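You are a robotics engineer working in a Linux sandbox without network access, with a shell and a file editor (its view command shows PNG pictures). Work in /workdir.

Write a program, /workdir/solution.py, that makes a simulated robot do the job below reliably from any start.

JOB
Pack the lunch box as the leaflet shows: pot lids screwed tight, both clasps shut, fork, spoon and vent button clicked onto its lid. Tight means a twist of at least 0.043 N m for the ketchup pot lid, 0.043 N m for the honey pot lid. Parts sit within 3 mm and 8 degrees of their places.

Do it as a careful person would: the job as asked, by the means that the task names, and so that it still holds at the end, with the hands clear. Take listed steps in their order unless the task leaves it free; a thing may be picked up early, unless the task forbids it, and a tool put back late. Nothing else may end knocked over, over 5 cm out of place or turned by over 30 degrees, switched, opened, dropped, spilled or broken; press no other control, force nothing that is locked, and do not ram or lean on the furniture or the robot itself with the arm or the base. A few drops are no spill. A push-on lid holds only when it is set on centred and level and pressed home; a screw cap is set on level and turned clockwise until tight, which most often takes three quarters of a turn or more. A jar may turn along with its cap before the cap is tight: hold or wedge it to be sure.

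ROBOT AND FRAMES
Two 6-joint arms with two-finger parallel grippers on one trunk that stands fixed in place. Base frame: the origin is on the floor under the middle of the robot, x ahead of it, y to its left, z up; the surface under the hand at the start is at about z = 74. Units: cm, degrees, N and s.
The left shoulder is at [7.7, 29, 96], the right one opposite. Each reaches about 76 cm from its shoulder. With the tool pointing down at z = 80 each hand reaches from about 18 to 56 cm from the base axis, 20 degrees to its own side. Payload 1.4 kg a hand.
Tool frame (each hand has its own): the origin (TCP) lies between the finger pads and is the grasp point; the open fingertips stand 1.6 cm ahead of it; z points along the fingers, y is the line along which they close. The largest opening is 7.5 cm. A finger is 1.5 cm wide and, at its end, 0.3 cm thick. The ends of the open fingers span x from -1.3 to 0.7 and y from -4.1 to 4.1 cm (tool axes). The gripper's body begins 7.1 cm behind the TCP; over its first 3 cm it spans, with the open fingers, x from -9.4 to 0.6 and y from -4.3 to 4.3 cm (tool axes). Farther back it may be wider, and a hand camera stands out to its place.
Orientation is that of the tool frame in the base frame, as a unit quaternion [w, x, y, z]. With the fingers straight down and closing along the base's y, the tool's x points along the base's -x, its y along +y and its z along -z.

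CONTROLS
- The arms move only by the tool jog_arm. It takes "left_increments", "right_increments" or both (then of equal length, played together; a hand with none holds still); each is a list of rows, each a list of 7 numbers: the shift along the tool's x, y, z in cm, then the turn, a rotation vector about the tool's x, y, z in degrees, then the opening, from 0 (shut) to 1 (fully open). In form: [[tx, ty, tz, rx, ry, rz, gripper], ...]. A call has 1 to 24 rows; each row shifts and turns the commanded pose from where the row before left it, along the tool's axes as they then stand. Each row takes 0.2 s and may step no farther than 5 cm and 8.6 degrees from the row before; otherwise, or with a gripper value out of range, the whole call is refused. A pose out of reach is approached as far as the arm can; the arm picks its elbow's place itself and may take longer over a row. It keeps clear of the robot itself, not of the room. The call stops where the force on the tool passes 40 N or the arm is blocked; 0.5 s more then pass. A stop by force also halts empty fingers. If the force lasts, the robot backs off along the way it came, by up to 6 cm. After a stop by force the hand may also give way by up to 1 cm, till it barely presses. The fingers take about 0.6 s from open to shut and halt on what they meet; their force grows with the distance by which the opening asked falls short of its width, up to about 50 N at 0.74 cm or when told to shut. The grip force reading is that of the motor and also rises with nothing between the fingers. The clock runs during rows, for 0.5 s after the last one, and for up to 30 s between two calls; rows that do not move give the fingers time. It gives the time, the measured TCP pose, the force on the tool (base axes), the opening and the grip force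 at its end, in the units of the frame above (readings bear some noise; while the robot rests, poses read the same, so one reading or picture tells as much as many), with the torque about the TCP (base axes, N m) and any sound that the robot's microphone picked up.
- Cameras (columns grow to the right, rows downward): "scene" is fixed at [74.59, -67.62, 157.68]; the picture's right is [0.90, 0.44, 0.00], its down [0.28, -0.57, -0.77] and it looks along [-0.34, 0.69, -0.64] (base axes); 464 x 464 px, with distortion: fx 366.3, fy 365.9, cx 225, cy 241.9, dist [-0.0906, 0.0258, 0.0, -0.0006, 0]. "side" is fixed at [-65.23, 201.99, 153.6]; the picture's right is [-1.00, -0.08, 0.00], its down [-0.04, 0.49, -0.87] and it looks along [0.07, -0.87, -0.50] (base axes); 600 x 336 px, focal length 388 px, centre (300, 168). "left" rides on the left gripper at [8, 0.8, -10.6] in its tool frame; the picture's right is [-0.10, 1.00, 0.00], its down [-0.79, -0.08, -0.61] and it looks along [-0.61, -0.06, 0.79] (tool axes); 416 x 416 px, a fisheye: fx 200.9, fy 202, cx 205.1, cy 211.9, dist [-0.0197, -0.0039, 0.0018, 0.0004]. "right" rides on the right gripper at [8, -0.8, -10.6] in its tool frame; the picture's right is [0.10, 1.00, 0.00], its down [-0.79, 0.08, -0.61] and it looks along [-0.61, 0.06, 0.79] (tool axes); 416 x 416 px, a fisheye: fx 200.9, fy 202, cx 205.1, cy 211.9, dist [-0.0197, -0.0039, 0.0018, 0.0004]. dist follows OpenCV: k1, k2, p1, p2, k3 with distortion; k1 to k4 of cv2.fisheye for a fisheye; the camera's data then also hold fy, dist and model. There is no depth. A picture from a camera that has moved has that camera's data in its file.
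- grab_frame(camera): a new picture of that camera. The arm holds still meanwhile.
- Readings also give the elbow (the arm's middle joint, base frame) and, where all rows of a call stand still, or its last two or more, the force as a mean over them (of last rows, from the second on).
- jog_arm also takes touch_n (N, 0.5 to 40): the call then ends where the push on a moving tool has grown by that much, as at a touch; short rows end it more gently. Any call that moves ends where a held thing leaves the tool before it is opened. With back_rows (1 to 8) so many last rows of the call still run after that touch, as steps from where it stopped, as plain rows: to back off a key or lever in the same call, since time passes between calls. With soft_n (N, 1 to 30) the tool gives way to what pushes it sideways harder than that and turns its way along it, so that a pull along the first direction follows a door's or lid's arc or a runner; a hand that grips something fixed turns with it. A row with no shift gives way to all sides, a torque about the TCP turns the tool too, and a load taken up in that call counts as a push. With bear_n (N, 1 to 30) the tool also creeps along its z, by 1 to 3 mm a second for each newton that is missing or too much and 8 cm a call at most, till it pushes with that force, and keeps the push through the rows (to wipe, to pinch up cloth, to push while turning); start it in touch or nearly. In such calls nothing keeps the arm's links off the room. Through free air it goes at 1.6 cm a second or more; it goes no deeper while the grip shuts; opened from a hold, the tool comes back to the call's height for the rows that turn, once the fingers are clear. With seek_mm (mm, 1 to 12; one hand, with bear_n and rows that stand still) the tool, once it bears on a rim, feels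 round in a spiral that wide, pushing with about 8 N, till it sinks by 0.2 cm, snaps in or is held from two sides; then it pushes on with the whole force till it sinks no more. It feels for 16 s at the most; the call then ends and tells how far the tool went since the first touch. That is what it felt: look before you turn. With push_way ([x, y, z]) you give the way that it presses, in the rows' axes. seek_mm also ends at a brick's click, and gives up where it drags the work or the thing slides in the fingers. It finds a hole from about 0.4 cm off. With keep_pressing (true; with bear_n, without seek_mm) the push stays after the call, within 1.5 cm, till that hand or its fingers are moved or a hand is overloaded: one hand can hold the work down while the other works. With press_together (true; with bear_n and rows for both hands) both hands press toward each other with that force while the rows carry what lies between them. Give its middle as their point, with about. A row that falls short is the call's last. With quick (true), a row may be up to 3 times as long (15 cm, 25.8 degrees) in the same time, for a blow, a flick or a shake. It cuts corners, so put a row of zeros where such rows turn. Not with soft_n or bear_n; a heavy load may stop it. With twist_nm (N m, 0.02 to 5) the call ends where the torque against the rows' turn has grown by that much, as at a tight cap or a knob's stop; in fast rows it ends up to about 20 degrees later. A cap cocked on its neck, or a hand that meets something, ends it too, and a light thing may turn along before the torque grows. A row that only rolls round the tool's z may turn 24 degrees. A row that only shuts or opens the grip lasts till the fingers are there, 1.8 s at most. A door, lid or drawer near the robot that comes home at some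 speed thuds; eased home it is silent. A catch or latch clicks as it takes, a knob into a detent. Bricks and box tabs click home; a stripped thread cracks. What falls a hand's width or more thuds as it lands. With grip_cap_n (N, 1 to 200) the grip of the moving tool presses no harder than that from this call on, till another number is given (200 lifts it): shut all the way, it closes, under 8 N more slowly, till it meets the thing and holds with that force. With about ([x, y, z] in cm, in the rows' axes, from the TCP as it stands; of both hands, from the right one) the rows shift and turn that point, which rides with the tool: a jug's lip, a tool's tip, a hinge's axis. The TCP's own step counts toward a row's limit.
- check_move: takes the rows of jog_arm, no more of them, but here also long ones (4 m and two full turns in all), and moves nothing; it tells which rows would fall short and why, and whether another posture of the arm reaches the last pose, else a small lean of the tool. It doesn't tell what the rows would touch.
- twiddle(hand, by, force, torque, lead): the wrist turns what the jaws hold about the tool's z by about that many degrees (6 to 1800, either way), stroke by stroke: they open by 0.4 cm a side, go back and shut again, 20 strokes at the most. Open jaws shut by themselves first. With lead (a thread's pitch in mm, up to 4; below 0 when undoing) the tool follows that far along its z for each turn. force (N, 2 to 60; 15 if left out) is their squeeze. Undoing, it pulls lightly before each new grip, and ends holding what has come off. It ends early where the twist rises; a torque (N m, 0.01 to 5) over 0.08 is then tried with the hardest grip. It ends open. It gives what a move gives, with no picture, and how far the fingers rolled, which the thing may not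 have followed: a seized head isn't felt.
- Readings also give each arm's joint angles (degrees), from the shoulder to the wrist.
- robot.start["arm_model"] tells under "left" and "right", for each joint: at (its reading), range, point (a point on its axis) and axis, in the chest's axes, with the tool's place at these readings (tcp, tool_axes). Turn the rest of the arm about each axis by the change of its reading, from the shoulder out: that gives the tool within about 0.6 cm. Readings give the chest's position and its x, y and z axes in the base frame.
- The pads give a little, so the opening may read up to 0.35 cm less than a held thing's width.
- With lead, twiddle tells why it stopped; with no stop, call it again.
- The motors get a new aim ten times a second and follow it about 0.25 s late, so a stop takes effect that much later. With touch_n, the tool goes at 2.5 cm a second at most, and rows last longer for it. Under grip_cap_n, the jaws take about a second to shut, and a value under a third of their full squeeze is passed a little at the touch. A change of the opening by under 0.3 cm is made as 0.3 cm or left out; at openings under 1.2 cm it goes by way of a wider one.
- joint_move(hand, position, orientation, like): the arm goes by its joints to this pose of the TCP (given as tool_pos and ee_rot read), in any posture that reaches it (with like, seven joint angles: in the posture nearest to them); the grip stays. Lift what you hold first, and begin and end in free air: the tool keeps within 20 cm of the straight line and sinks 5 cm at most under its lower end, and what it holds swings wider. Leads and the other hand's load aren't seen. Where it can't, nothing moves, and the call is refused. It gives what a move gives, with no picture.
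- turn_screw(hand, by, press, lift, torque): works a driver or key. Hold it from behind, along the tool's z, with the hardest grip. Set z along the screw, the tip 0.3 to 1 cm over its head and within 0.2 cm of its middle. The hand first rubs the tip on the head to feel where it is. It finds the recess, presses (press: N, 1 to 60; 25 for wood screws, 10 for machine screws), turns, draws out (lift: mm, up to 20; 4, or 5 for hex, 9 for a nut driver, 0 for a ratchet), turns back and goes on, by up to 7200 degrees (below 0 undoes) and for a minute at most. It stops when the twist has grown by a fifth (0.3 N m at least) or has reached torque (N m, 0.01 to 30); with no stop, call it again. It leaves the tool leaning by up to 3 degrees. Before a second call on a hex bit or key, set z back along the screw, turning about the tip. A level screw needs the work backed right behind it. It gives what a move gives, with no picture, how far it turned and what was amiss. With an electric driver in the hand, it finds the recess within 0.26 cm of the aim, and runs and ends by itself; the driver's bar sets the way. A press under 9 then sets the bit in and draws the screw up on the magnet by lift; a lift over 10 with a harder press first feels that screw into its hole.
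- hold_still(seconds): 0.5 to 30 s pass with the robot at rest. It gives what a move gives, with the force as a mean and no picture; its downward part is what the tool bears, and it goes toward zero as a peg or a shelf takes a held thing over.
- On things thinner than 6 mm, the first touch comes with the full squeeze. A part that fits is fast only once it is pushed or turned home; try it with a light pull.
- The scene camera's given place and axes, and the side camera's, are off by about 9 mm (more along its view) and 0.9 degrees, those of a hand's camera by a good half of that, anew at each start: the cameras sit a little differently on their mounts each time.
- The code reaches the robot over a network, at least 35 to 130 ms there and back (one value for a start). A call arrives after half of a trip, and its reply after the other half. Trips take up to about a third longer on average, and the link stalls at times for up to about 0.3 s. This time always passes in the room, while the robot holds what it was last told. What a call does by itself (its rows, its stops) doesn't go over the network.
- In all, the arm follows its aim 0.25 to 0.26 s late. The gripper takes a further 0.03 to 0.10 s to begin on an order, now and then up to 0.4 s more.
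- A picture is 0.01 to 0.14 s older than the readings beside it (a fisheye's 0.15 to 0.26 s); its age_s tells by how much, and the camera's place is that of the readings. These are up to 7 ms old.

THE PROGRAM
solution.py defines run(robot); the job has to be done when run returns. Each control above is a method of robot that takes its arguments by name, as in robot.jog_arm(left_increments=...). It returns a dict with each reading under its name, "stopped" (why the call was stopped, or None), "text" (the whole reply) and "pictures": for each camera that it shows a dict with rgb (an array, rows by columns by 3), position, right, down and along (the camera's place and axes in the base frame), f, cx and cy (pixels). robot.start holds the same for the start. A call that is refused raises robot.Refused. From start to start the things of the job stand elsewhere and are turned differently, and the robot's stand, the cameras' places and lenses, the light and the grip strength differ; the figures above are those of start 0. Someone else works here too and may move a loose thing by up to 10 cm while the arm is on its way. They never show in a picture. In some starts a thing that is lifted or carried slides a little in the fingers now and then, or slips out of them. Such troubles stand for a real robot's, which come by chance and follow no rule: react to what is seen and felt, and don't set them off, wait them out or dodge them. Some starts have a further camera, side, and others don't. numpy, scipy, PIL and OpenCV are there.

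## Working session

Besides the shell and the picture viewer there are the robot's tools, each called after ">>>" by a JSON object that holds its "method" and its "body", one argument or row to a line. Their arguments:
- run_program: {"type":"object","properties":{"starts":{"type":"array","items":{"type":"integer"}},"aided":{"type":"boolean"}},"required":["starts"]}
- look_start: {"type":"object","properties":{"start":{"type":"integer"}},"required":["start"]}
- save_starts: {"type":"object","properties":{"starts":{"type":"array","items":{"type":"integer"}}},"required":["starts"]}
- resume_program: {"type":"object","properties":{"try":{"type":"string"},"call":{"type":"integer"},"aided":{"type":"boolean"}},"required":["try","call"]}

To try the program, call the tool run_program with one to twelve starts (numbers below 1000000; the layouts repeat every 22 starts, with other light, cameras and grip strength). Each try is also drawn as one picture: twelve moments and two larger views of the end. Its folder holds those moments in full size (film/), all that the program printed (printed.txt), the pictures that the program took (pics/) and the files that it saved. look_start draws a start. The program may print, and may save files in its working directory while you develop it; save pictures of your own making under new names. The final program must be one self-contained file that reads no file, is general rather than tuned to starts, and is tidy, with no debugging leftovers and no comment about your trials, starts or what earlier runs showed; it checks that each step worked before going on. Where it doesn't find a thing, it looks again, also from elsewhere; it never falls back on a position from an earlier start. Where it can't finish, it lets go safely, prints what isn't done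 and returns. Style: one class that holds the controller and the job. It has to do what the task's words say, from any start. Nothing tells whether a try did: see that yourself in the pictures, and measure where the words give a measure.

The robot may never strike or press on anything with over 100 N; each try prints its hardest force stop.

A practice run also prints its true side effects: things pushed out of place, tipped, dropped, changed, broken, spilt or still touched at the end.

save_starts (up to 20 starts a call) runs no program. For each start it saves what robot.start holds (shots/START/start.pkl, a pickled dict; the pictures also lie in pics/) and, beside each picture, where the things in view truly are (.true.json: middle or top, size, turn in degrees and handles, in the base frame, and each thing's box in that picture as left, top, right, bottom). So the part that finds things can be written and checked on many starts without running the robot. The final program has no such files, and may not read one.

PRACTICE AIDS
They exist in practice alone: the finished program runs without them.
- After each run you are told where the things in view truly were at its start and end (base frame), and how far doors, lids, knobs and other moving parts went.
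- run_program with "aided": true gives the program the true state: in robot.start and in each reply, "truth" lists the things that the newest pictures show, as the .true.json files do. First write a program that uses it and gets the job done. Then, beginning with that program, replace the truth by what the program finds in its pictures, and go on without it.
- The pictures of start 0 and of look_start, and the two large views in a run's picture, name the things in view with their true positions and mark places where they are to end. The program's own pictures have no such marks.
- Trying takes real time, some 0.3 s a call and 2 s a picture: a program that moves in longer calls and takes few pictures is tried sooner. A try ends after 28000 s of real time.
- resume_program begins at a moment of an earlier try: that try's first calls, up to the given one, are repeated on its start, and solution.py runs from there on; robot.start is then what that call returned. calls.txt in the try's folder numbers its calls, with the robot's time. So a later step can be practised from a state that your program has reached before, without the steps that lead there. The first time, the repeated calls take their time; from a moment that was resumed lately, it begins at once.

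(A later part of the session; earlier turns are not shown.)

```bash
cd /workdir && ls && wc -l src/* && cat src/k_steps.py src/l_job.py
```

```text
boxfits.pkl
build.py
cal.pkl
cal0.pkl
cam.py
crop.py
dev.py
dev2.py
ed.py
ex
lay.py
lg.py
ll.py
mkr.sh
mounts.pkl
ortho.py
pics
replay.py
runs
shots
show.py
solution.py
src
src_ctx10_start
src_ctx11_start
src_ctx12_start
src_ctx13_start
src_ctx14_start
src_ctx15_start
src_ctx16_start
src_ctx8_start
src_ctx9_start
start0
t_b1.py
t_b2.py
t_bl.py
t_bm.py
t_box.py
t_br.py
t_c.py
t_cal.py
t_cal2.py
t_cal3.py
t_cal4.py
t_ch.py
t_ch2.py
t_circ.py
t_ck.py
t_cl.py
t_col.py
t_d1.py
t_du.py
t_dv.py
t_ekf.py
t_end.py
t_f2.py
t_f3.py
t_fin.py
t_fing.py
t_fr.py
t_g2.py
t_g3.py
t_g4.py
t_g5.py
t_g6.py
t_g7.py
t_g8.py
t_geo.py
t_hold.py
t_ih.py
t_ih2.py
t_jit.py
t_k.py
t_kin.py
t_kp.py
t_l1.py
t_l2.py
t_lay.py
t_lead.py
t_leaf.py
t_leaf2.py
t_lid.py
t_m.py
t_mv.py
t_nb.py
t_p1.py
t_p2.py
t_p3.py
t_path.py
t_pl.py
t_pl2.py
t_pl3.py
t_rim.py
t_room.py
t_s1.py
t_s10.py
t_s11.py
t_s2.py
t_s3.py
t_s4.py
t_s5.py
t_s6.py
t_s7.py
t_s8.py
t_s9.py
t_sc.py
t_sl.py
t_soft.py
t_su.py
t_sv.py
t_t.py
t_tk.py
t_tom.py
t_tool.py
t_tr.py
t_up.py
t_v.py
t_vb.py
t_w.py
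t_x.py
t_x2.py
t_y.py
v
v7.pkl
vv.py
   212 src/a_geom.py
   316 src/b_vision.py
   311 src/c_parts.py
   259 src/d_control.py
    44 src/e_see.py
    30 src/f_views.py
   154 src/g_survey.py
   127 src/h_find.py
   182 src/i_plan.py
   237 src/j_handle.py
   316 src/k_steps.py
    61 src/l_job.py
     2 src/z_run.py
  2251 total
    # ------------------------------------------------------------ the steps of the job

    def bring_box(self):
        """Clears the way and slides the box to where both hands reach it well."""
        goal = self.workplace()
        self.note("GOAL", goal[:2, 3], heading(goal))
        if np.allclose(goal, self.box.T):
            self.station = goal
            return
        for part, spot in self.parking(goal):
            if spot.cost == np.inf:
                raise RuntimeError(f"there is no place for the {part.name}")
            self.set_aside(part, spot)
        plan = self.pick(self.box, self.effort("box", goal, self.room("box", goal, self.things(self.box))))
        if any(self.in_the_way(part, goal[None], 0.15)[0] for part in self.loose()):
            raise RuntimeError("the box's way is no longer clear")
        arm, end = plan.arm, goal @ inv(self.box.in_hand)
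        self.go(arm, moved(self.tool(arm), 0.5 * Z), moved(end, 0.5 * Z), end, pace=1.0)
        self.release(arm, 1.5)
        self.box.T = pose((*self.box.T[:2, 3], MAT), heading(self.box.T) * Z)
        self.rise(arm, MAT + 9)
        self.loosen_box(1.0, 4)
        self.seen_box(self.look(arm))
        self.note("box at", gap(self.box.T, goal))
        self.station = self.box.T

    def fetch(self, step):
        """Takes up the part for a step, by way of a free place if no one hand can do it all."""
        part, spot, _ = self.choose(step)
        part.step, room = step, self.seat_room(step)
        if spot:
            self.set_aside(part, spot)
        plan = self.pick(part, self.seating(step, self.box.T, room))
        self.lift(plan.arm)
        plan.room = room[plan.grip, plan.put]
        plan.efforts = self.effort(step.name, self.box.T @ step.place, room)[plan.side, plan.grip]
        return plan

    def pack(self, step):
        """Puts a step's part in its place, and takes it up again for as long as it is seen to sit badly."""
        while True:
            part, _, cost = self.choose(step)
            if part.packed is not None and (part.fault < 1 or part.puts > (0 if step.way == "screw" else 3) or cost > 30):
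                break
            if not self.lid_on and (self.station is None or norm(gap(self.box.T, self.station)[:2]) > 3 or cost > 30):
                self.bring_box()
                save(self, "box")
            self.put(step)
        self.steps.pop(0)
        if part.fault > 1.4:
            self.doubtful.append(step.name)
        if step.way == "cover":
            self.lid_on = [solid(carry(step.place, body.points), body.colour) for body in [LID_PLATE] + LID_BODIES[1:]]

    def put(self, step):
        """Brings a step's part to its place, lets go and looks how it sits."""
        plan = self.fetch(step)
        arm, part = plan.arm, plan.arm.held
        place = step.place @ holds(step.name).turns[plan.put]
        aim = place.copy()
        if step.on:
            aim[:2, 3] += (self.named(step.on)[0].packed - place)[:2, 3] / 2
        getattr(self, step.way)(arm, moved(aim, step.drop * Z), plan)
        if arm.held:
            self.note("put", self.astray(arm, aim), arm.q[2], plan.room)
            self.release(arm, plan.room)
        part.packed, part.puts = aim, part.puts + 1
        self.rise(arm, MAT + max(7.5, place[2, 3] + 5))
        part.fault = self.fault(part, place, self.confirm(part, self.look(arm), self.look_across(arm, part)))

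    def fault(self, part, place, support):
        """How badly a packed part is seen to sit; below 1 if it is well in its place."""
        kind, way = KINDS[part.name], part.step.way
        point = pose(kind.size[2] * (1 if way == "slot" else 0.5) * Z)
        miss = gap(part.packed @ point, place @ point)
        if way == "slot":  # the ribs hold it exactly, if it is between them at all
            fault = max(abs(miss[0]) / 0.5, abs(miss[2]) / 0.6, abs(miss[5]) / 4, (1 - support) / 0.4)
            part.packed = place if fault < 1 else part.packed
        else:
            fault = max(norm(miss[:2]) / {"lay": 0.25}.get(way, 0.28), (miss[2] - 0.06) / {"cover": 0.17, "click": 0.21}.get(way, 0.38), -miss[2] / 0.4,
                        norm(miss[3:5]) / {"cover": 1.1, "seat": 11}.get(way, 7),
                        abs(miss[5]) / 6 * (kind.period > 0), (1 - support) / 0.6)
            if abs(miss[2]) < 0.35 and norm(miss[3:5]) < 11:  # it stands level, and its middle shows most surely
                part.packed = nudged(place, miss * (1, 1, 0, 0, 0, 1))
        self.note("END", part.name, fault, miss, *true_local(self, part.name))
        return fault

    def look_across(self, arm, part):
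        """A picture of a part just put down, with the hand swung a quarter turn about it."""
        T = moved(self.tool(arm), Z)
        T = turned(T, carry(inv(T), self.where(part)[:3, 3]), -np.copysign(80, arm.q[5] * SIDE[arm.hand]))
        return self.look_from(arm, self.within_reach(arm, T, 40))

    def bring(self, arm, place):
        """Carries the held part to over its place; gives the tool pose that puts it there."""
        for _ in range(3):
            expected = self.box.T @ place @ inv(arm.held.in_hand)
            self.travel(arm, moved(expected, max(7 - place[2, 3], 2.8) * Z))
            goal = self.sighted(arm, place, 0.12)
            if norm(gap(goal, expected)[:2]) < 1.2:
                break
        return goal

    def aligned(self, arm, place, goal, height):
        """Lines the held part up over its place, at the height where it begins to enter; gives the goal anew."""
        hides = arm.held.name == "box lid"
        if hides:  # the box shows only past a lid that is held askew
            self.go(arm, self.within_reach(arm, self.askew(arm, moved(goal, 2 * Z), 32)), pace=1.3)
            goal = self.sighted(arm, place, 0.03)
            self.go(arm, moved(goal, 2 * Z), pace=1.3, rest=0)
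        foot = arm.held.in_hand[:3, 3]
        self.poise(arm, moved(goal, height * Z), foot, 0.06, 1.3 - height)
        if self.above(arm, goal, foot) < 0.75:
            self.sink(arm, moved(goal, 1.15 * Z), foot)
        if not hides:
            goal = self.sighted(arm, place, 0.03)
        self.trim(arm, moved(goal, height * Z), arm.held.in_hand[:3, 3], 0.035)
        self.note("aligned", self.astray(arm, place))
        return goal

    @staticmethod
    def askew(arm, T, angle):
        """Tool pose T turned about the held part, the way that eases the wrist."""
        return turned(T, arm.held.in_hand[:3, 3], -np.copysign(angle, arm.q[5] * SIDE[arm.hand]))

    def lay(self, arm, place, plan):
        """Holds the part just over its place, no deeper than the fingers go, until it hangs there with the joints at ease."""
        part, plan.room = arm.held, max(plan.room - 0.3, 0)
        deepest = place @ holds(part.name).grips[plan.grip]
        place = moved(place, -part.step.creep * unit(deepest[:3, 0] * (1, 1, 0)))

        def hanging(goal):
            return moved(goal, max((self.seen @ deepest - goal)[2, 3] + 0.1, -0.05) * Z), part.in_hand[:3, 3]
        goal, foot = hanging(self.bring(arm, place))
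        self.poise(arm, goal, foot, 0.1, by=[moved(goal, max(6 - place[2, 3], 1.5) * Z)])
        goal, foot = hanging(self.sighted(arm, place, 0.05))
        self.note("anew", self.astray(arm, place))
        for count in range(12):
            sinking = count < 4 or self.above(arm, goal, foot) > 0.5
            self.trim(arm, goal if sinking else moved(goal, self.above(arm, goal, foot) * Z), foot, 0.04 + 0.004 * count)
            if sinking:
                self.sink(arm, goal, foot, 3, 0.22)
            self.grip(arm, 0)
            self.note("hangs", self.astray(arm, place))
            if norm(self.astray(arm, place)[:2]) < 0.08 + 0.01 * count and abs(self.above(arm, goal, foot)) < 0.18 + 0.08 * count:
                return

    def slot(self, arm, place, plan):
        """A divider is as long as the box is wide, so it passes the rim askew and is turned square over the ribs."""
        goal = self.bring(arm, place)
        for shift in DITHER:
            foot = arm.held.in_hand[:3, 3]
            self.poise(arm, moved(goal, RIB_TOP * Z), foot, 0.12, 1.6)
            askew = self.askew(arm, moved(goal, (RIB_TOP + 0.42) * Z), 22)
            self.trim(arm, askew, foot, 0.08)
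            self.note("askew", self.astray(arm, place))
            if self.sink(arm, askew, foot, 4) < 0.2:
                self.note("under rim", self.astray(arm, place))
                self.trim(arm, moved(goal, (RIB_TOP + 0.1) * Z), foot, 0.07)
                goal, foot = self.sighted(arm, place, 0.03), arm.held.in_hand[:3, 3]
                aim = moved(goal, self.seen[:3, 0] * shift[0])
                self.trim(arm, moved(aim, RIB_TOP * Z), foot, 0.035)
                self.note("aligned", self.astray(arm, place))
                if abs(self.astray(arm, place)[5]) < 1.2 and self.above(arm, goal, foot) < RIB_TOP + 0.7 \
                        and self.sink(arm, moved(aim, (RIB_TOP - 0.6) * Z), foot, 3) < 0.3:
                    self.note("rib", self.astray(arm, place))
                    self.go(arm, moved(goal, -0.1 * Z), pace=0.7)
                    if self.sink(arm, goal, foot) < 0.45:
                        return
            self.note("stuck", self.astray(arm, place))
            self.back_off(arm, RIB_TOP + 2.2 - self.above(arm, goal, foot))
            goal = self.sighted(arm, place, 0.12)
        raise LookupError("the divider does not go into its place")

    def insert(self, arm, place, goal, height, rim, aside=np.inf):
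        """Lowers the held part into its seat; while it stays up on a rim or drifts aside, lifts it and aims anew."""
        for count, shift in enumerate(DITHER):
            goal = moved(self.aligned(arm, moved(place, shift), goal, height), -self.seen[:3, :3] @ shift)
            foot = arm.held.in_hand[:3, 3]
            self.sink(arm, moved(goal, self.seen[:3, :3] @ shift - 0.05 * Z), foot, 4)
            self.note("sunk", self.astray(arm, place))
            if max(self.above(arm, goal, foot) - rim, norm(self.astray(arm, moved(place, shift))[:2]) - aside) < 0.01 * count:
                return goal
            self.back_off(arm, 1.0)
        raise LookupError(f"the {arm.held.name} does not go into its place")

    def seat(self, arm, place, plan):
        goal = self.bring(arm, place)
        self.go(arm, moved(goal, 5.5 * Z), pace=1.3, rest=0)
        self.insert(arm, place, goal, 0.35, 0.3)

    def screw(self, arm, place, plan):
        """Turns the lid on stroke by stroke, bearing down so that the pot holds still, until the twist has risen."""
        self.insert(arm, moved(place, THREAD * Z), self.bring(arm, moved(place, THREAD * Z)), 0.5, 0.28)
        lid, foot = arm.held, arm.held.in_hand[:3, 3]
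        free = np.roll(plan.efforts < plan.efforts[plan.put] + 3, -plan.put)
        behind, ahead = (TURN_STEP * int(np.cumprod(run[:6]).sum()) for run in (free[1:], free[:0:-1]))
        start, wound, twists = 0, 0, []
        while wound < 1100 and (wound < 540 or min(twists[-2:]) < np.mean(sorted(twists)[:2]) + 0.05):
            centre = moved(self.seen @ place, THREAD * (1 - 0.7 * min(wound / 300, 1)) * Z)
            if wound:
                self.grip(arm, KINDS[lid.name].width + 0.6)
                self.send((arm, self.led(arm, self.arc(arm, centre, -ahead, start))), rest=1)
                self.note("back", self.astray(arm, place))
                arm.aim = arm.aim + np.clip(arm.q - arm.expected, -1, 1) / 2
                self.clutch(arm, lid)
            path = self.arc(arm, centre, start, -ahead)
            aims = self.led(arm, path[:1] * 2 + path)
            self.send((arm, [aim + self.strain(arm, aim, -min(7 + 8 * k, 15 if wound < 400 else 18) * Z, foot) for k, aim in enumerate(aims)]))
            wound += start + ahead
            twists.append(self.reply[arm.hand + "_torque"][2])
            self.note("stroke", wound, self.astray(arm, place), arm.width, arm.force, twists[-1])
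            self.send((arm, np.linspace(arm.aim, aims[-1], 3)[1:]), rest=0)
            start = min(behind, 120 - ahead)

    def arc(self, arm, centre, start, end):
        """Joint angles that turn the held part about its upright axis."""
        path = [self.joints(arm, centre @ pose(turn=angle * Z) @ inv(arm.held.in_hand))
                for angle in np.linspace(start, end, int(abs(end - start) / 6.5) + 2)]
        if any(q is None for q in path):
            raise RuntimeError("a place is out of reach")
        return path

    def press_home(self, arm, force):
        """Pushes down harder and harder, up to a force, and eases off."""
        q = arm.q.copy()
        if not self.push(arm, [*np.linspace(4, force, 7), force, force], TIP * Z):
            self.note("press", gap(self.tool(arm), true_tool(arm.hand, q, arm.way, self.errors(arm))), arm.force)
            self.push(arm, (force / 2, 0, 0), TIP * Z, q)

    def cover(self, arm, place, plan):
        """The lid hides the box under it, so the box is first sighted with the lid held to one side."""
        aside = -11 * self.box.T[:3, 1] * np.sign(self.box.T[0, 1])
        self.travel(arm, moved(self.box.T @ place @ inv(arm.held.in_hand), aside + 2.6 * Z))
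        goal = self.sighted(arm, place, 0.12)
        self.go(arm, moved(goal, 2.4 * Z), pace=2, rest=0)
        self.insert(arm, place, goal, 0.3, 0.28, 0.18)  # on the rim it stands hardly higher than in it
        self.press_home(arm, 22)

    def click(self, arm, place, plan):
        goal = self.bring(arm, place)
        for _ in range(3):
            goal = self.insert(arm, place, goal, 0.7 if arm.held.name == "vent button" else 0.45, 0.32, 0.2)
            self.press_home(arm, 29)
            if self.above(arm, goal, arm.held.in_hand[:3, 3]) < 0.25:
                return

    # ------------------------------------------------------------ the clasps

    def clasp_end(self, arm):
        return int(np.sign(self.box.T[1, 0])) * SIDE[arm.hand]

    def at_clasp(self, arm, axes, radius, angle):
        """The tool pose with the shut fingers' tip at a radius and an angle about the hinge of the arm's clasp."""
        tip = carry(self.box.T @ clasp_frame(self.clasp_end(arm), angle), radius * X)
        return pose(tip - axes @ (TIP * Z), axes)

    def clasp_axes(self, arm):
        """The easiest way for the hand to lean so that its fingers point at the clasp from outside."""
        def awkward(yaw, roll, pitch):
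            axes = rot((wrapped(heading(self.box.T) + 90, 180) + yaw) * Z) @ rot(-roll * SIDE[arm.hand] * X) \
                @ tool_axes(0, pitch)
            joints = [self.joints(arm, self.at_clasp(arm, axes, *at), 6) for at in ((4.5, -15), (2.4, 85), (7, 50))]
            if any(q is None for q in joints):
                return np.inf, axes
            return (max(65 - min(q[2] for q in joints), 0) / 15) ** 2 + (yaw / 20) ** 2 + (pitch / 20) ** 2 \
                + ((roll - 58) / 12) ** 2, axes
        cost, axes = min((awkward(yaw, roll, pitch) for yaw in (-20, -10, 0, 10, 20) for roll in (46, 52, 58)
                          for pitch in (0, 10, 20, 30)), key=lambda way: way[0])
        if cost == np.inf:
            raise RuntimeError("a clasp is out of reach")
        return axes

    def swing(self, leans, places, pace):
        """Takes the fingertips of both hands through the same places about their clasps' hinges."""
        return self.send(*[self.route(arm, [self.at_clasp(arm, axes, *at) for at in places], pace)
                           for arm, axes in zip(self.arms, leans)], grip_cap_n=10)

    def clasp_angle(self, view, end):
        """How far a clasp is raised, by a picture."""
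        view = Record(**{**vars(view), "blockers": own_body(view) + [(body, self.box.T) for body in [BOX_SHELL] + self.lid_on]})
        return max(np.linspace(CLASP_OPEN, CLASP_SHUT, 13), key=lambda angle: rating(
            fit([(view, clasp(end, angle))], self.box.T, (0.08, 0.08, 0.05, 0.1, 0.1, 0.2), (3, 2))))

    def shut_clasps(self):
        """Swings both clasps up and pushes them home against each other, so that the box stays put."""
        leans, clicks = [self.clasp_axes(arm) for arm in self.arms], self.clicks
        for arm, axes in zip(self.arms, leans):
            arm.opening, arm.home = 0, False
            self.travel(arm, self.at_clasp(arm, axes, 7, 50))
            self.seen_box(self.look(arm))
        self.swing(leans, [(4.6, 0), (4.2, -18)], 1.5)
        for arm, axes in zip(self.arms, leans):
            self.note("under", gap(self.tool(arm), self.at_clasp(arm, axes, 4.2, -18)), arm.q)
        self.swing(leans, [(2.5, -27)] + [(2.35, angle) for angle in range(-10, 80, 17)], 0.7)
        for force in (4, 8, 12, 16, 20, 24, 28, 31):
            stopped = self.send(*[(arm, [self.bearing(
                arm, self.joints(arm, self.at_clasp(arm, axes, 2.3, 81)),
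                force * (-self.clasp_end(arm) * self.box.T[:3, 0] - 0.2 * Z), TIP * Z)]) for arm, axes in zip(self.arms, leans)])
            if stopped or self.clicks >= clicks + 2:
                break
        for arm, axes in zip(self.arms, leans):
            self.note("shove", force, gap(self.tool(arm), self.at_clasp(arm, axes, 2.3, 81)), arm.force)
        self.send(*[(arm, np.linspace(arm.aim, arm.q, 4)[1:]) for arm in self.arms], rest=0)
        self.swing(leans, [(4.5, 50), (7, 50)], 1.5)
        self.clasps = {1: CLASP_SHUT, -1: CLASP_SHUT}
        self.loosen_box(0.6, 3)
        for arm in self.arms:
            view = self.look(arm)
            self.seen_box(view)
            self.clasps[self.clasp_end(arm)] = self.clasp_angle(view, self.clasp_end(arm))
            self.note("shut", view.support, self.clasps, self.clicks - clicks, view=view)
        if self.clicks >= clicks + 2:
            self.clasps = {1: CLASP_SHUT, -1: CLASP_SHUT}
        if min(self.clasps.values()) < CLASP_SHUT:
            raise LookupError("a clasp is still open")
    # ------------------------------------------------------------ the job

    def let_go(self):
        """Puts back whatever is held, and takes both hands clear."""
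        for arm in self.arms:
            if arm.held is self.box:
                self.release(arm, 1.5)
            elif arm.held:
                self.lift(arm)
                self.set_down(arm, arm.held.T)
            elif not arm.opening:
                self.grip(arm, min(arm.width + 0.6, WIDEST))
            if self.lowest(arm, self.tool(arm)) < MAT + 8:
                self.rise(arm, MAT + 9)
        for arm in self.arms:
            arm.opening = WIDEST
            self.retire(arm)

    def attempt(self, task, *arguments):
        """Does a task, starting afresh after each mishap; tells whether it got done.

        A LookupError means that a thing is not where it is thought to be, which calls for a look round.
        """
        lost = False
        for count in range(6):
            try:
                if count:
                    self.let_go()
                if self.parts and (lost or count > 1):
                    self.look_again()
                task(*arguments)
                return True
            except (LookupError, RuntimeError, self.robot.Refused) as trouble:
                print(f"Trying again: {trouble}.")
                self.note("TROUBLE", trouble, where(trouble))
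                lost = isinstance(trouble, LookupError)
        return False

    def pack_all(self):
        """Takes the steps in their order, as far as they can be done."""
        working = True
        while working and self.steps:
            if self.lid_on and min(self.clasps.values()) < CLASP_SHUT:
                working = self.attempt(self.shut_clasps)
            else:
                working = self.attempt(self.pack, self.steps[0])
            save(self, self.steps[0].name if self.steps else "end")

    def finish(self):
        """Takes the hands clear and tells how the job stands."""
        self.attempt(self.let_go)
        left = [step.name for step in self.steps] + ["clasps"] * int(min(self.clasps.values()) < CLASP_SHUT)
        if self.doubtful:
            print("May not sit exactly in place:", ", ".join(self.doubtful))
        print("Not done: " + ", ".join(left) if left else "The lunch box is packed.")

    def run(self):
        if self.attempt(self.survey):
            save(self, "survey")
            self.pack_all()
        self.finish()
```

```bash
cd /workdir && cat src/d_control.py src/j_handle.py
```

```text
class LunchPacker:
    """Drives both arms by what their cameras show, and packs the box step by step."""

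    def __init__(self, robot):
        self.robot = robot
        self.arms = [Record(hand=hand, slots=slice(30 * i, 30 * i + 30), mount=nominal_mount(hand), q=None,
                            way=np.zeros(6), play=JOINT_PLAY.copy(), moves=0, opening=WIDEST, held=None,
                            gains=np.ones(3), home=True, eased=False)
                     for i, hand in enumerate(SIDE)]
        self.state = np.r_[ERRORS_MEAN.ravel(), ERRORS_MEAN.ravel()]
        self.doubt = np.diag(np.r_[ERRORS_SPREAD.ravel(), ERRORS_SPREAD.ravel(), np.ones(6)] ** 2)
        self.box, self.parts, self.mat = thing("box", None), [], None
        self.clicks, self.clasps, self.lid_on = 0, {1: CLASP_OPEN, -1: CLASP_OPEN}, []
        self.steps, self.doubtful, self.station, self.surveys, self.sweeps = list(STEPS), [], None, 0, 0
        self.read(robot.start)
        for arm in self.arms:
            arm.aim = arm.q.copy()

    # ------------------------------------------------------------ moving

    def read(self, reply):
        self.reply = reply
        self.clicks += reply["text"].lower().count("click")
        for arm in self.arms:
            w, *xyz = reply[arm.hand + "_ee_rot"]
            T = pose(reply[arm.hand + "_tool_pos"], Rotation.from_quat([*xyz, w]).as_matrix())
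            q = np.delete(reply[arm.hand + "_joint angles"], 2)
            J = jacobian(arm.hand, q) / READING_NOISE[:, None]
            q += np.linalg.solve(J.T @ J + np.eye(6) / 0.035 ** 2, J.T @ (gap(T, forward(arm.hand, q)) / READING_NOISE))
            if arm.q is not None:
                arm.way = np.clip(arm.way + (q - arm.q) / 0.2, -1, 1)
            arm.q, arm.width = q, reply[arm.hand + "_width"]
            arm.force = np.array(reply.get(arm.hand + "_mean force", reply[arm.hand + "_wrist_force"]))

    def errors(self, arm):
        return self.state[arm.slots].reshape(5, 6)

    def tool(self, arm):
        """The true pose of the tool, as far as it is known."""
        return true_tool(arm.hand, arm.q, arm.way, self.errors(arm))

    def joints(self, arm, T, margin=0.0):
        """The joint readings for a true tool pose; None where it is out of reach."""
        q = true_joints(arm.hand, T, self.errors(arm))
        return q if q is not None and allowed(q, margin) else None

    @staticmethod
    def rows(arm, aims):
        """The rows that take the arm's command through these joint angles."""
        rows = []
        for aim in np.clip(np.reshape(aims, (-1, 6)), JOINT_LOW - 3, JOINT_HIGH + 1):
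            step = gap(forward(arm.hand, aim), forward(arm.hand, arm.aim))
            count = int(max(norm(step[:3]) / 4.6, norm(step[3:]) / 8.0)) + 1
            poses = [forward(arm.hand, q) for q in np.linspace(arm.aim, aim, count + 1)]
            rows += map(increment, poses, poses[1:])
            arm.aim, arm.eased = aim, False
        return rows

    def send(self, *moves, rest=2, alarms=4, **options):
        """Plays (arm, joint aims) pairs together; tells whether the robot stopped early.

        Where the robot reports that the held thing has left, the fingers are shut anew to feel whether it has.
        """
        plans = [(arm, self.rows(arm, aims)) for arm, aims in moves]
        count = max(len(rows) for _, rows in plans) + rest
        for first in range(0, count, 24):
            self.read(self.robot.jog_arm(**options, **{
                arm.hand + "_increments": [row + [float(np.clip(arm.opening / WIDEST, 0, 1))]
                                           for row in (rows + [[0.0] * 6] * count)[first:min(first + 24, count)]]
                for arm, rows in plans}))
            stopped = self.reply["stopped"] or "out of reach" in self.reply["text"]
            for arm, aims in moves:
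                if stopped:
                    arm.aim, arm.moves = arm.q.copy(), 0
                if arm.held and not arm.opening and arm.width < arm.held.narrowest:
                    self.lose(arm)
                if "left the tool" in str(stopped) and alarms:
                    self.send((arm, []), rest=5, alarms=0)
                    ahead = aims[np.argmin(norm(np.subtract(aims, arm.q))):] if len(aims) else []
                    return self.send((arm, ahead), rest=rest, alarms=alarms - 1, **options)
            if stopped:
                return True
        return False

    def too_near(self, arm, poses):
        """Whether the robot would hold the hand back from its body or its other arm on the way through these true poses."""
        poses = [forward(arm.hand, arm.aim)] + [forward(arm.hand, rough_joints(arm.hand, T, self.errors(arm))) for T in poses]
        rows = [row + [arm.opening / WIDEST] for row in map(increment, poses, poses[1:])]
        answer = self.robot.check_move(**{arm.hand + "_increments": rows})["text"]
        return "robot's body" in answer or "other arm" in answer

    def lose(self, arm):
        part, arm.held = arm.held, None
        if part is not self.box:
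            part.T = self.tool(arm) @ part.in_hand
        raise LookupError(f"the {part.name} has slipped out of the fingers")

    def led(self, arm, path):
        """Joint aims that run ahead of the path by what the joints' friction holds back."""
        aims, last, lead = [], arm.q, np.clip(arm.aim - arm.q, -arm.play, arm.play)
        slack, way = self.errors(arm)[2], arm.way
        for q in path:
            change = q - slack * way - last
            moves = np.abs(change) > 0.08
            way = np.where(moves, np.sign(change), way)
            lead = np.where(moves, way * arm.play, lead)
            last = np.where(moves, q - slack * way, last)
            aims.append(last + lead)
        arm.expected = last
        return aims

    def line(self, arm, start, end, pace):
        """Joint angles along a straight line of the tool, easing off at both ends."""
        first, last = (true_joints(arm.hand, T, self.errors(arm)) for T in (start, end))
        if last is None:
            raise RuntimeError("a place is out of reach")
        first = arm.q if first is None else first
        speeds = np.full(6, min(3 * pace, 7))
        speeds[2] = min(speeds[2], 0.13 * (min(first[2], last[2]) - 12))  # a straight elbow is hard to steer
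        count = int(max(norm(end[:3, 3] - start[:3, 3]) / pace, np.abs((last - first) / speeds).max())) + 1
        count += count // 3
        path = []
        for k in range(1, count + 1):
            part = k / count - 0.25 * np.sin(2 * np.pi * k / count) / np.pi
            blend = first + (last - first) * part
            T = true_tool(arm.hand, blend, 0, self.errors(arm))
            T[:3, 3] = start[:3, 3] + (end[:3, 3] - start[:3, 3]) * part
            q = self.joints(arm, T)
            path.append(blend if q is None else q)
        return path

    def route(self, arm, poses, pace):
        path, start = [], self.tool(arm)
        for end in poses:
            path += self.line(arm, start, end, pace)
            start = end
        return arm, self.led(arm, path)

    def go(self, arm, *poses, pace=3.0, **options):
        """Moves the tool through true poses, `pace` cm to a row."""
        return self.send(self.route(arm, poses, pace), **options)

    def glide(self, arm, *poses, pace=4.5):
        """Moves through free air, and learns from where the arm comes to rest how it trails its command."""
        start = arm.q.copy()
        if self.go(arm, *poses, pace=pace, rest=2 if self.joints(arm, poses[-1])[2] > 50 else 4):
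            self.send((arm, []), rest=5)
            if self.go(arm, *poses[-2:], pace=1.5) and norm(gap(self.tool(arm), poses[-1])[:3]) > 2:
                raise LookupError("something is in the hand's way")
        miss = np.clip(arm.q - arm.expected, -1.5, 1.5)
        arm.moves += 1
        arm.aim = arm.aim + miss / min(arm.moves, 6)
        if arm.moves > 3:
            far = np.abs(arm.q - start) > 3
            arm.play = np.clip(arm.play - 0.1 * miss * arm.way * far, 0.5 * JOINT_PLAY, 1.8 * JOINT_PLAY)

    def back_off(self, arm, height):
        """Lifts the tool after it has borne on something, which leaves it unknown how the arm trails its command."""
        T = self.within_reach(arm, moved(self.tool(arm), height * Z))
        for _ in range(3):
            arm.moves = 0
            self.glide(arm, T, pace=0.7)
            if abs(self.above(arm, T, TIP * Z)) < 0.3:
                return

    def nudge(self, arm, change):
        """Turns joints by small angles, taking up their friction; the others are eased so that they stay put."""
        start, way, lead = arm.q.copy(), np.sign(change), arm.aim - arm.q
        ahead = np.maximum(0.85 * np.abs(change), 0.1) + np.clip(lead * way, 0.5 * arm.play, 2.5 * arm.play + 0.5)
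        self.send((arm, [arm.q + np.where(way, way * ahead, np.clip(lead, -0.4 * arm.play, 0.4 * arm.play))]), rest=1)
        went = np.sign(arm.q - start) * (np.abs(arm.q - start) > 0.15)  # such joints stand just behind their aims
        arm.aim = arm.aim + 0.4 * np.abs(went) * (arm.q + went * arm.play - arm.aim)

    def shortfall(self, arm, goal, point):
        """How the shoulder and the wrist have to turn to bring a point of the tool where the goal has it."""
        tool = self.tool(arm)
        J = shifted_origin(tool[:3, :3] @ point) @ jacobian(arm.hand, arm.q)
        miss = gap(goal @ pose(point), tool @ pose(point))
        change = np.zeros(6)
        change[[1, 3, 4, 5]] = np.linalg.solve(J[np.ix_([0, 1, 2, 5], [1, 3, 4, 5])], miss[[0, 1, 2, 5]])
        return change, J

    def poise(self, arm, goal, point, tolerance, height=0.45, by=()):
        """Stands the tool just over its goal, so that the shoulder alone can bring it down there.

        A single joint keeps to its arc whatever the friction does, and the wrist trims most finely.
        """
        q = self.joints(arm, goal)
        if q is None:
            raise RuntimeError("a place is out of reach")
        q[1] += height / jacobian(arm.hand, q)[2, 1]
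        self.go(arm, *by, true_tool(arm.hand, q, 0, self.errors(arm)), pace=1.3, rest=1)
        self.trim(arm, goal, point, tolerance)

    def trim(self, arm, goal, point, tolerance):
        for count in range(10):
            change, J = self.shortfall(arm, goal, point)
            change[:3] = 0
            change[np.abs(change) * (norm(J[:3].T) + 0.12 * np.abs(J[5])) < tolerance] = 0
            if count and not change.any():
                break
            self.nudge(arm, change)

    def sink(self, arm, goal, point, tries=2, give=np.inf):
        """Brings the tool down by the shoulder, until the joints beyond it give way by that many degrees;
        tells how far over the goal it stays."""
        start = arm.q.copy()
        for _ in range(tries):
            change, J = self.shortfall(arm, goal, point)
            if -0.2 < -change[1] * J[2, 1] < 0.07 or np.abs(arm.q - start)[2:5].max() > give:
                break
            self.nudge(arm, change * (0, 1, 0, 0, 0, 0))
        return self.above(arm, goal, point)

    def above(self, arm, goal, point):
        return (carry(self.tool(arm), point) - carry(goal, point))[2]

    @staticmethod
    def strain(arm, q, force, point):
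        """How far the aims have to lie beyond joint angles q to push with a force at a point of the tool."""
        J = shifted_origin(forward(arm.hand, q)[:3, :3] @ point) @ jacobian(arm.hand, q)
        return np.degrees(J[:3].T @ force) / 100 / STIFFNESS

    def bearing(self, arm, q, force, point):
        """The joint aims with which the arm, standing at q, pushes so in spite of its friction."""
        extra = self.strain(arm, q, force, point)
        return q + extra + np.clip(extra, -arm.play, arm.play)

    def grip(self, arm, opening, rest=2, **options):
        """Moves the fingers, with the joints eased so that they stay put."""
        arm.opening = opening
        self.send((arm, [] if arm.eased else [arm.q]), rest=rest + arm.eased, **options)
        arm.eased = True

    def pace_off(self, arm, bite):
        """Gently shutting fingers go in strides; sets the opening so that one stride ends at this width.

        A stride that ended at the very touch would be followed by a whole one more.
        """
        wanted = bite + STRIDE * max(round((arm.opening - bite) / STRIDE), 1)
        order = wanted - 0.03
        for _ in range(3):
            self.grip(arm, order + 0.6, 1)
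            self.grip(arm, order)
            if abs(arm.width - wanted) < 0.035:
                return
            order += 0.6 * (wanted - arm.width)

    def clutch(self, arm, part):
        """Shuts the fingers on a part, as gently as it needs, and waits until they bear on it and it gives no more.

        The soft parts get time enough in one call, for fingers that are started anew at the touch overshoot.
        """
        squeeze = KINDS[part.name].squeeze
        for _ in range(4):
            before = arm.width
            self.grip(arm, 0, 4 if squeeze > 10 else 14, grip_cap_n=squeeze)
            if squeeze < 2 or self.reply[arm.hand + "_grasp_force"] > 0.35 * squeeze and (squeeze > 10 or arm.width > before - 0.08):
                return
    # ------------------------------------------------------------ handling the parts

    def among(self, view, part):
        """The view with all that may hide the part as its blockers."""
        near = self.where(part)[:3, 3] if part is not view.arm.held else view.tool[:3, 3]
        blockers = own_body(view)
        for name, T in self.things(part, view.arm.held):
            away = beside(name, carry(inv(T), near))
            if name == "box":
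                blockers += [(body, T) for body in BOX_WALLS + BOX_RIBS + self.box_bodies()[1:]]
            elif away < 12 and not (name.endswith("cup") and away < 0):
                blockers += [(body, T) for body in KINDS[name].bodies]
        return Record(**{**vars(view), "blockers": blockers})

    def lowest(self, arm, T):
        points = gripper_points(0.0)
        if arm.held:
            points = np.concatenate([points, carry(arm.held.in_hand, sole(arm.held.name))])
        return carry(T, points)[:, 2].min()

    def travel(self, arm, T):
        """Takes the tool to T, no higher than it must to clear what lies on the way."""
        here = self.tool(arm)
        way = np.linspace(here[:3, 3], T[:3, 3], 16)
        width = 7 + (KINDS[arm.held.name].size[0] / 2 if arm.held else 0)
        top = max([MAT] + [place[2, 3] + KINDS[name].size[2] for name, place in self.things(arm.held)
                           if beside(name, carry(inv(place), way)).min() < width])
        rises = [top + 2.0 - self.lowest(arm, end) for end in (here, T)]
        poses = [self.within_reach(arm, moved(end, rise * Z)) for end, rise in zip((here, T), rises) if rise > 0.4]
        self.glide(arm, *poses, self.within_reach(arm, T), pace=3.0 if arm.held else 4.5)

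    def look_from(self, arm, T):
        """A picture from pose T, or from as much farther ahead as the camera needs to see past the robot's body."""
        T = moved(T, max(ROBOT_FRONT - carry(T, CAMERA_AT)[0], 0) * X)
        if norm(gap(T, self.tool(arm))) > 0.5:
            self.travel(arm, T)
        return self.look(arm)

    def locate(self, part, view):
        """Finds a lying part anew from close by."""
        if part.packed is not None:
            return self.confirm(part, view)
        if spacing(part.name, part.T, [("box", self.box.T)]) < 8:
            self.sight_box(view)
        views = [self.among(view, part)]
        found = self.fit_lying(part.name, part.T, views, (16, 12, 8, 5, 3))
        if found.support < 0.8:
            found = max([found] + [self.fit_lying(part.name, moved(part.T, rot(angle * Z) @ X), views, (10, 7, 5, 3))
                                   for angle in range(0, 360, 60)], key=rating)
        self.note("locate", part.name, gap(found.T, part.T), lean(found.T), found.support, found.miss, view=view, part=(part.name, found.T))
        if found.support < 0.5:
            raise LookupError(f"the {part.name} is not where it was")
        part.T = found.T

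    def inspect(self, part, *views):
        """Finds anew how a part lies in or on the box, if it shows clearly; its height and lean show only in two views."""
        sights = []
        for view in views:
            self.seen = self.seen_box(view)
            into_box, view = inv(self.seen), self.among(view, part)
            view.T, view.blockers = into_box @ view.T, [(body, into_box @ T) for body, T in view.blockers]
            sights.append((view, KINDS[part.name].bodies))
        spread = (0.5, 0.5, 0.3, 3, 3, 5) if len(views) > 1 else (0.5, 0.5, 0.06, 0.5, 0.5, 5)
        found = fit(sights, part.packed, spread, (10, 7, 5, 3, 2, 2), bloom=BLOOM)
        for view in views: self.note("inspect", part.name, gap(found.T, part.packed), found.support, found.miss, view.support, view=view, part=(part.name, self.box.T @ found.T))
        if found.support > 0.35:
            part.packed = found.T
        return found.support

    def confirm(self, part, *views):
        """Inspects a part that has to be in its place by now."""
        support = self.inspect(part, *views)
        if support <= 0.35:
            part.T, part.packed = self.where(part), None
            raise LookupError(f"the {part.name} is not in its place")
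        return support

    def seen_box(self, view):
        """The box's pose as seen from a view, looking farther and farther from where it stood."""
        before = self.doubt.copy()
        for shift in (1.2, 11, 0):
            box = self.sight_box(view)
            if box is not None:
                return box
            self.note("nobox", view.support, view=view)
            self.loosen_box(shift, 3 + shift)
        self.doubt = before
        raise LookupError("the box is not where it was")

    def measure(self, arm, view, slide, twist=1.5):
        """Finds how the held part sits in the fingers: about as it did, or else where it has slid to."""
        part, view = arm.held, self.among(view, arm.held)
        before, pads, long = view.tool @ part.in_hand, view.tool @ pose(Z), KINDS[part.name].period > 0
        axes = shifted_origin(before[:3, 3] - pads[:3, 3]) @ np.kron(np.eye(2), view.tool[:3, :3])
        leeway = np.array([slide, 0.05 * twist, slide, twist, slide * (40 if long else 8), twist])
        spread, sights = axes @ np.diag(leeway ** 2) @ axes.T, [(view, squashed(part.name, arm.width))]

        def best(starts, spread, reaches):
            return max((fit(sights, start, spread, reaches, before, BLOOM) for start in starts), key=rating)
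        tilts = (0, 6, -6) if long and slide > 0.1 else (0,)
        found = best([pads @ pose(turn=tilt * Y) @ inv(pads) @ before for tilt in tilts], spread,
                     (16, 12, 8, 5, 3, 2, 2) if twist > 2 else (8, 5, 3, 2, 2))
        change = gap(found.T, before)
        plain = norm(change[:3]) > 0.2 + slide or found.support < 0.45
        if plain or found.support < 0.8 or np.abs(np.linalg.solve(axes, change) / leeway).max() > 1.8:
            slid = best([moved(before, -drop * Z) for drop in (0, 0.6, 1.2)],
                        spread + np.diag(np.square([0.1, 0.1, 0.6, 3, 3, 1])), (12, 8, 5, 3, 2, 2))
            self.note("slid?", gap(inv(view.tool) @ slid.T, part.in_hand), rating(slid), rating(found))
            found = slid if rating(slid) > rating(found) + (-0.03 if plain else 0.1) else found
        self.note("measure", part.name, gap(inv(view.tool) @ found.T, part.in_hand), found.support, found.miss,
                  view=view, part=(part.name, found.T))
        if found.support < 0.33:
            raise LookupError(f"the {part.name} does not sit well in the fingers")
        part.in_hand = inv(view.tool) @ found.T

    def permitted(self, part, plan):
        """Whether the robot lets the hand take a part as planned; notes it if not."""
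        goal = self.where(part) @ holds(part.name).tools[plan.grip, plan.take]
        if berth(goal) < 4 and self.too_near(plan.arm, [moved(goal, HOVER * Z), goal, moved(goal, (-0.6, 0, -0.2))]):
            self.note("refused", part.name, berth(goal))
            part.refused.append((plan.side, plan.grip, plan.take))
            return False
        return True

    def allowed_plan(self, part, putting):
        """The easiest plan whose hold the robot allows."""
        for _ in range(80):
            plan = self.plan(part, putting)
            if plan.cost == np.inf:
                break
            if self.permitted(part, plan):
                return plan
        raise RuntimeError(f"the {part.name} is out of reach")

    def approach(self, part, putting):
        """Plans how to take a part and looks at it from over there, until plan and picture agree."""
        ways = holds(part.name)
        for _ in range(4):
            plan, before = self.allowed_plan(part, putting), self.where(part)
            self.note("PLAN", part.name, plan.arm.hand, plan.cost, 180 - lean(ways.grips[plan.grip]), plan.room)
            self.use(plan.arm)
            least = 0.8 if part.packed is None else 0  # the fingers' backs may edge a loose neighbour aside
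            plan.arm.opening = min(ways.spans[plan.grip] + max(0.2 + 1.1 * plan.room, least), WIDEST)
            view = self.look_from(plan.arm, moved(before @ ways.tools[plan.grip, plan.take], HOVER * Z))
            if part is self.box:
                self.seen_box(view)
            else:
                self.locate(part, view)
            effort, room = self.taking(part)
            if norm(gap(self.where(part), before)[:3]) < 2 and room[plan.grip, plan.take] > 0.5 * plan.room \
                    and effort[plan.side, plan.grip, plan.take] < np.inf and self.permitted(part, plan):
                break
        return plan

    def pick(self, part, putting):
        """Takes a part in the way that best suits where it is to go; gives the plan."""
        kind, ways, plan = KINDS[part.name], holds(part.name), self.approach(part, putting)
        arm, T = plan.arm, self.where(part)
        T, grip = T @ ways.turns[plan.take], ways.grips[plan.grip]
        goal = T @ grip
        above = moved(goal, max(kind.size[2] - kind.tips + 0.7, 2) * Z)
        across = [moved(goal, HOVER * Z)] if norm(gap(goal, self.tool(arm))[:2]) > 2 else []
        if part.name in BITES:
            self.pace_off(arm, BITES[part.name])
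            self.note("paced", arm.width, (arm.width - BITES[part.name]) / STRIDE)
        self.poise(arm, goal, TIP * Z, 0.15, 0.35, by=across + [above])
        short = self.sink(arm, moved(goal, 0.05 * Z), TIP * Z)
        if short > 1.2 or short > 0.3 and self.sink(arm, goal, TIP * Z, 3) > 0.45:
            part.refused.append((plan.side, plan.grip, plan.take))
            self.back_off(arm, 2.0)
            raise LookupError(f"the fingers do not get down beside the {part.name}")
        self.note("down", gap(self.tool(arm), goal))
        self.clutch(arm, part)
        self.note("picked", gap(self.tool(arm), goal), arm.width, self.reply[arm.hand + "_grasp_force"])
        span = ways.spans[plan.grip]
        if not max(0.7 * kind.width - 0.3, 0.12) < arm.width < span + 0.7 or self.reply[arm.hand + "_grasp_force"] < 0.35:
            raise LookupError(f"the fingers missed the {part.name}")
        part.in_hand = nudged(inv(grip), gap(inv(self.tool(arm)) @ T, inv(grip)) * (1, 0, 1, 0, 1, 0))
        if ways.skews[plan.grip]:  # the fingers turn it toward square as they close
            turn = ways.skews[plan.grip] * (1 - ramp(arm.width, kind.width, span))
            pivot = pose(carry(grip, TIP * Z))
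            part.in_hand = part.in_hand @ pivot @ pose(turn=turn * Z) @ inv(pivot)
        width = min(arm.width, kind.width)
        part.T, part.packed, part.fault, part.refused, arm.held = T, None, np.inf, [], part
        part.narrowest = max(0.45 * width, width - 0.7)
        return plan

    def lift(self, arm, height=4.0):
        self.go(arm, self.within_reach(arm, moved(self.tool(arm), height * Z)), pace=1.8, rest=0)

    def sighted(self, arm, place, slide):
        """The tool pose that brings the held part to a place in the box, by a new picture of both."""
        view = self.look(arm)
        self.seen = self.seen_box(view)
        self.measure(arm, view, slide)
        return self.seen @ place @ inv(arm.held.in_hand)

    def astray(self, arm, place):
        """How far the held part is from a place in the box."""
        return gap(inv(self.seen) @ self.tool(arm) @ arm.held.in_hand, place)

    def push(self, arm, forces, point, q=None):
        """Pushes down with these forces in turn, one to a row."""
        q = arm.q.copy() if q is None else q
        return self.send((arm, [self.bearing(arm, q, -force * Z, point) for force in forces]), rest=0)

    def release(self, arm, room):
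        """Opens the fingers as far as there is room."""
        part = arm.held
        part.T, arm.held = self.tool(arm) @ part.in_hand, None
        self.grip(arm, max(KINDS[part.name].width + 0.25 + min(room, 1.0), arm.width + 0.38, 1.25))

    def rise(self, arm, height):
        """Draws the fingers out along their length, and then up until their tips are at a height."""
        if arm.opening > arm.width + 0.3:  # their backs bear on something, which would come along
            self.grip(arm, arm.width - 0.2)
        out = self.within_reach(arm, self.tool(arm) @ pose(-1.8 * Z))
        self.go(arm, out, self.within_reach(arm, moved(out, max(height - self.lowest(arm, out), 0.5) * Z)), pace=1.5,
                grip_cap_n=200)

    def set_aside(self, part, spot):
        plan = self.pick(part, spot.effort)
        self.lift(plan.arm)
        self.set_down(plan.arm, spot.T @ holds(part.name).turns[plan.put], 1.5 if holds(part.name).square[plan.grip] else 6)
        self.locate(part, self.look_from(plan.arm, self.tool(plan.arm)))

    def set_down(self, arm, T, twist=0.0):
        """Stands the held part at T; given how far it may be twisted in the fingers, looks at it first."""
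        part = arm.held
        self.travel(arm, moved(T @ inv(part.in_hand), 2.5 * Z))
        if twist:
            self.measure(arm, self.look(arm), 0.15, twist)
        goal = T @ inv(part.in_hand)
        self.poise(arm, goal, part.in_hand[:3, 3], 0.3 if twist else 0.05, 0.3)
        self.sink(arm, moved(goal, -0.1 * Z), part.in_hand[:3, 3])
        self.release(arm, 1.0)
        self.rise(arm, MAT + 5)
```

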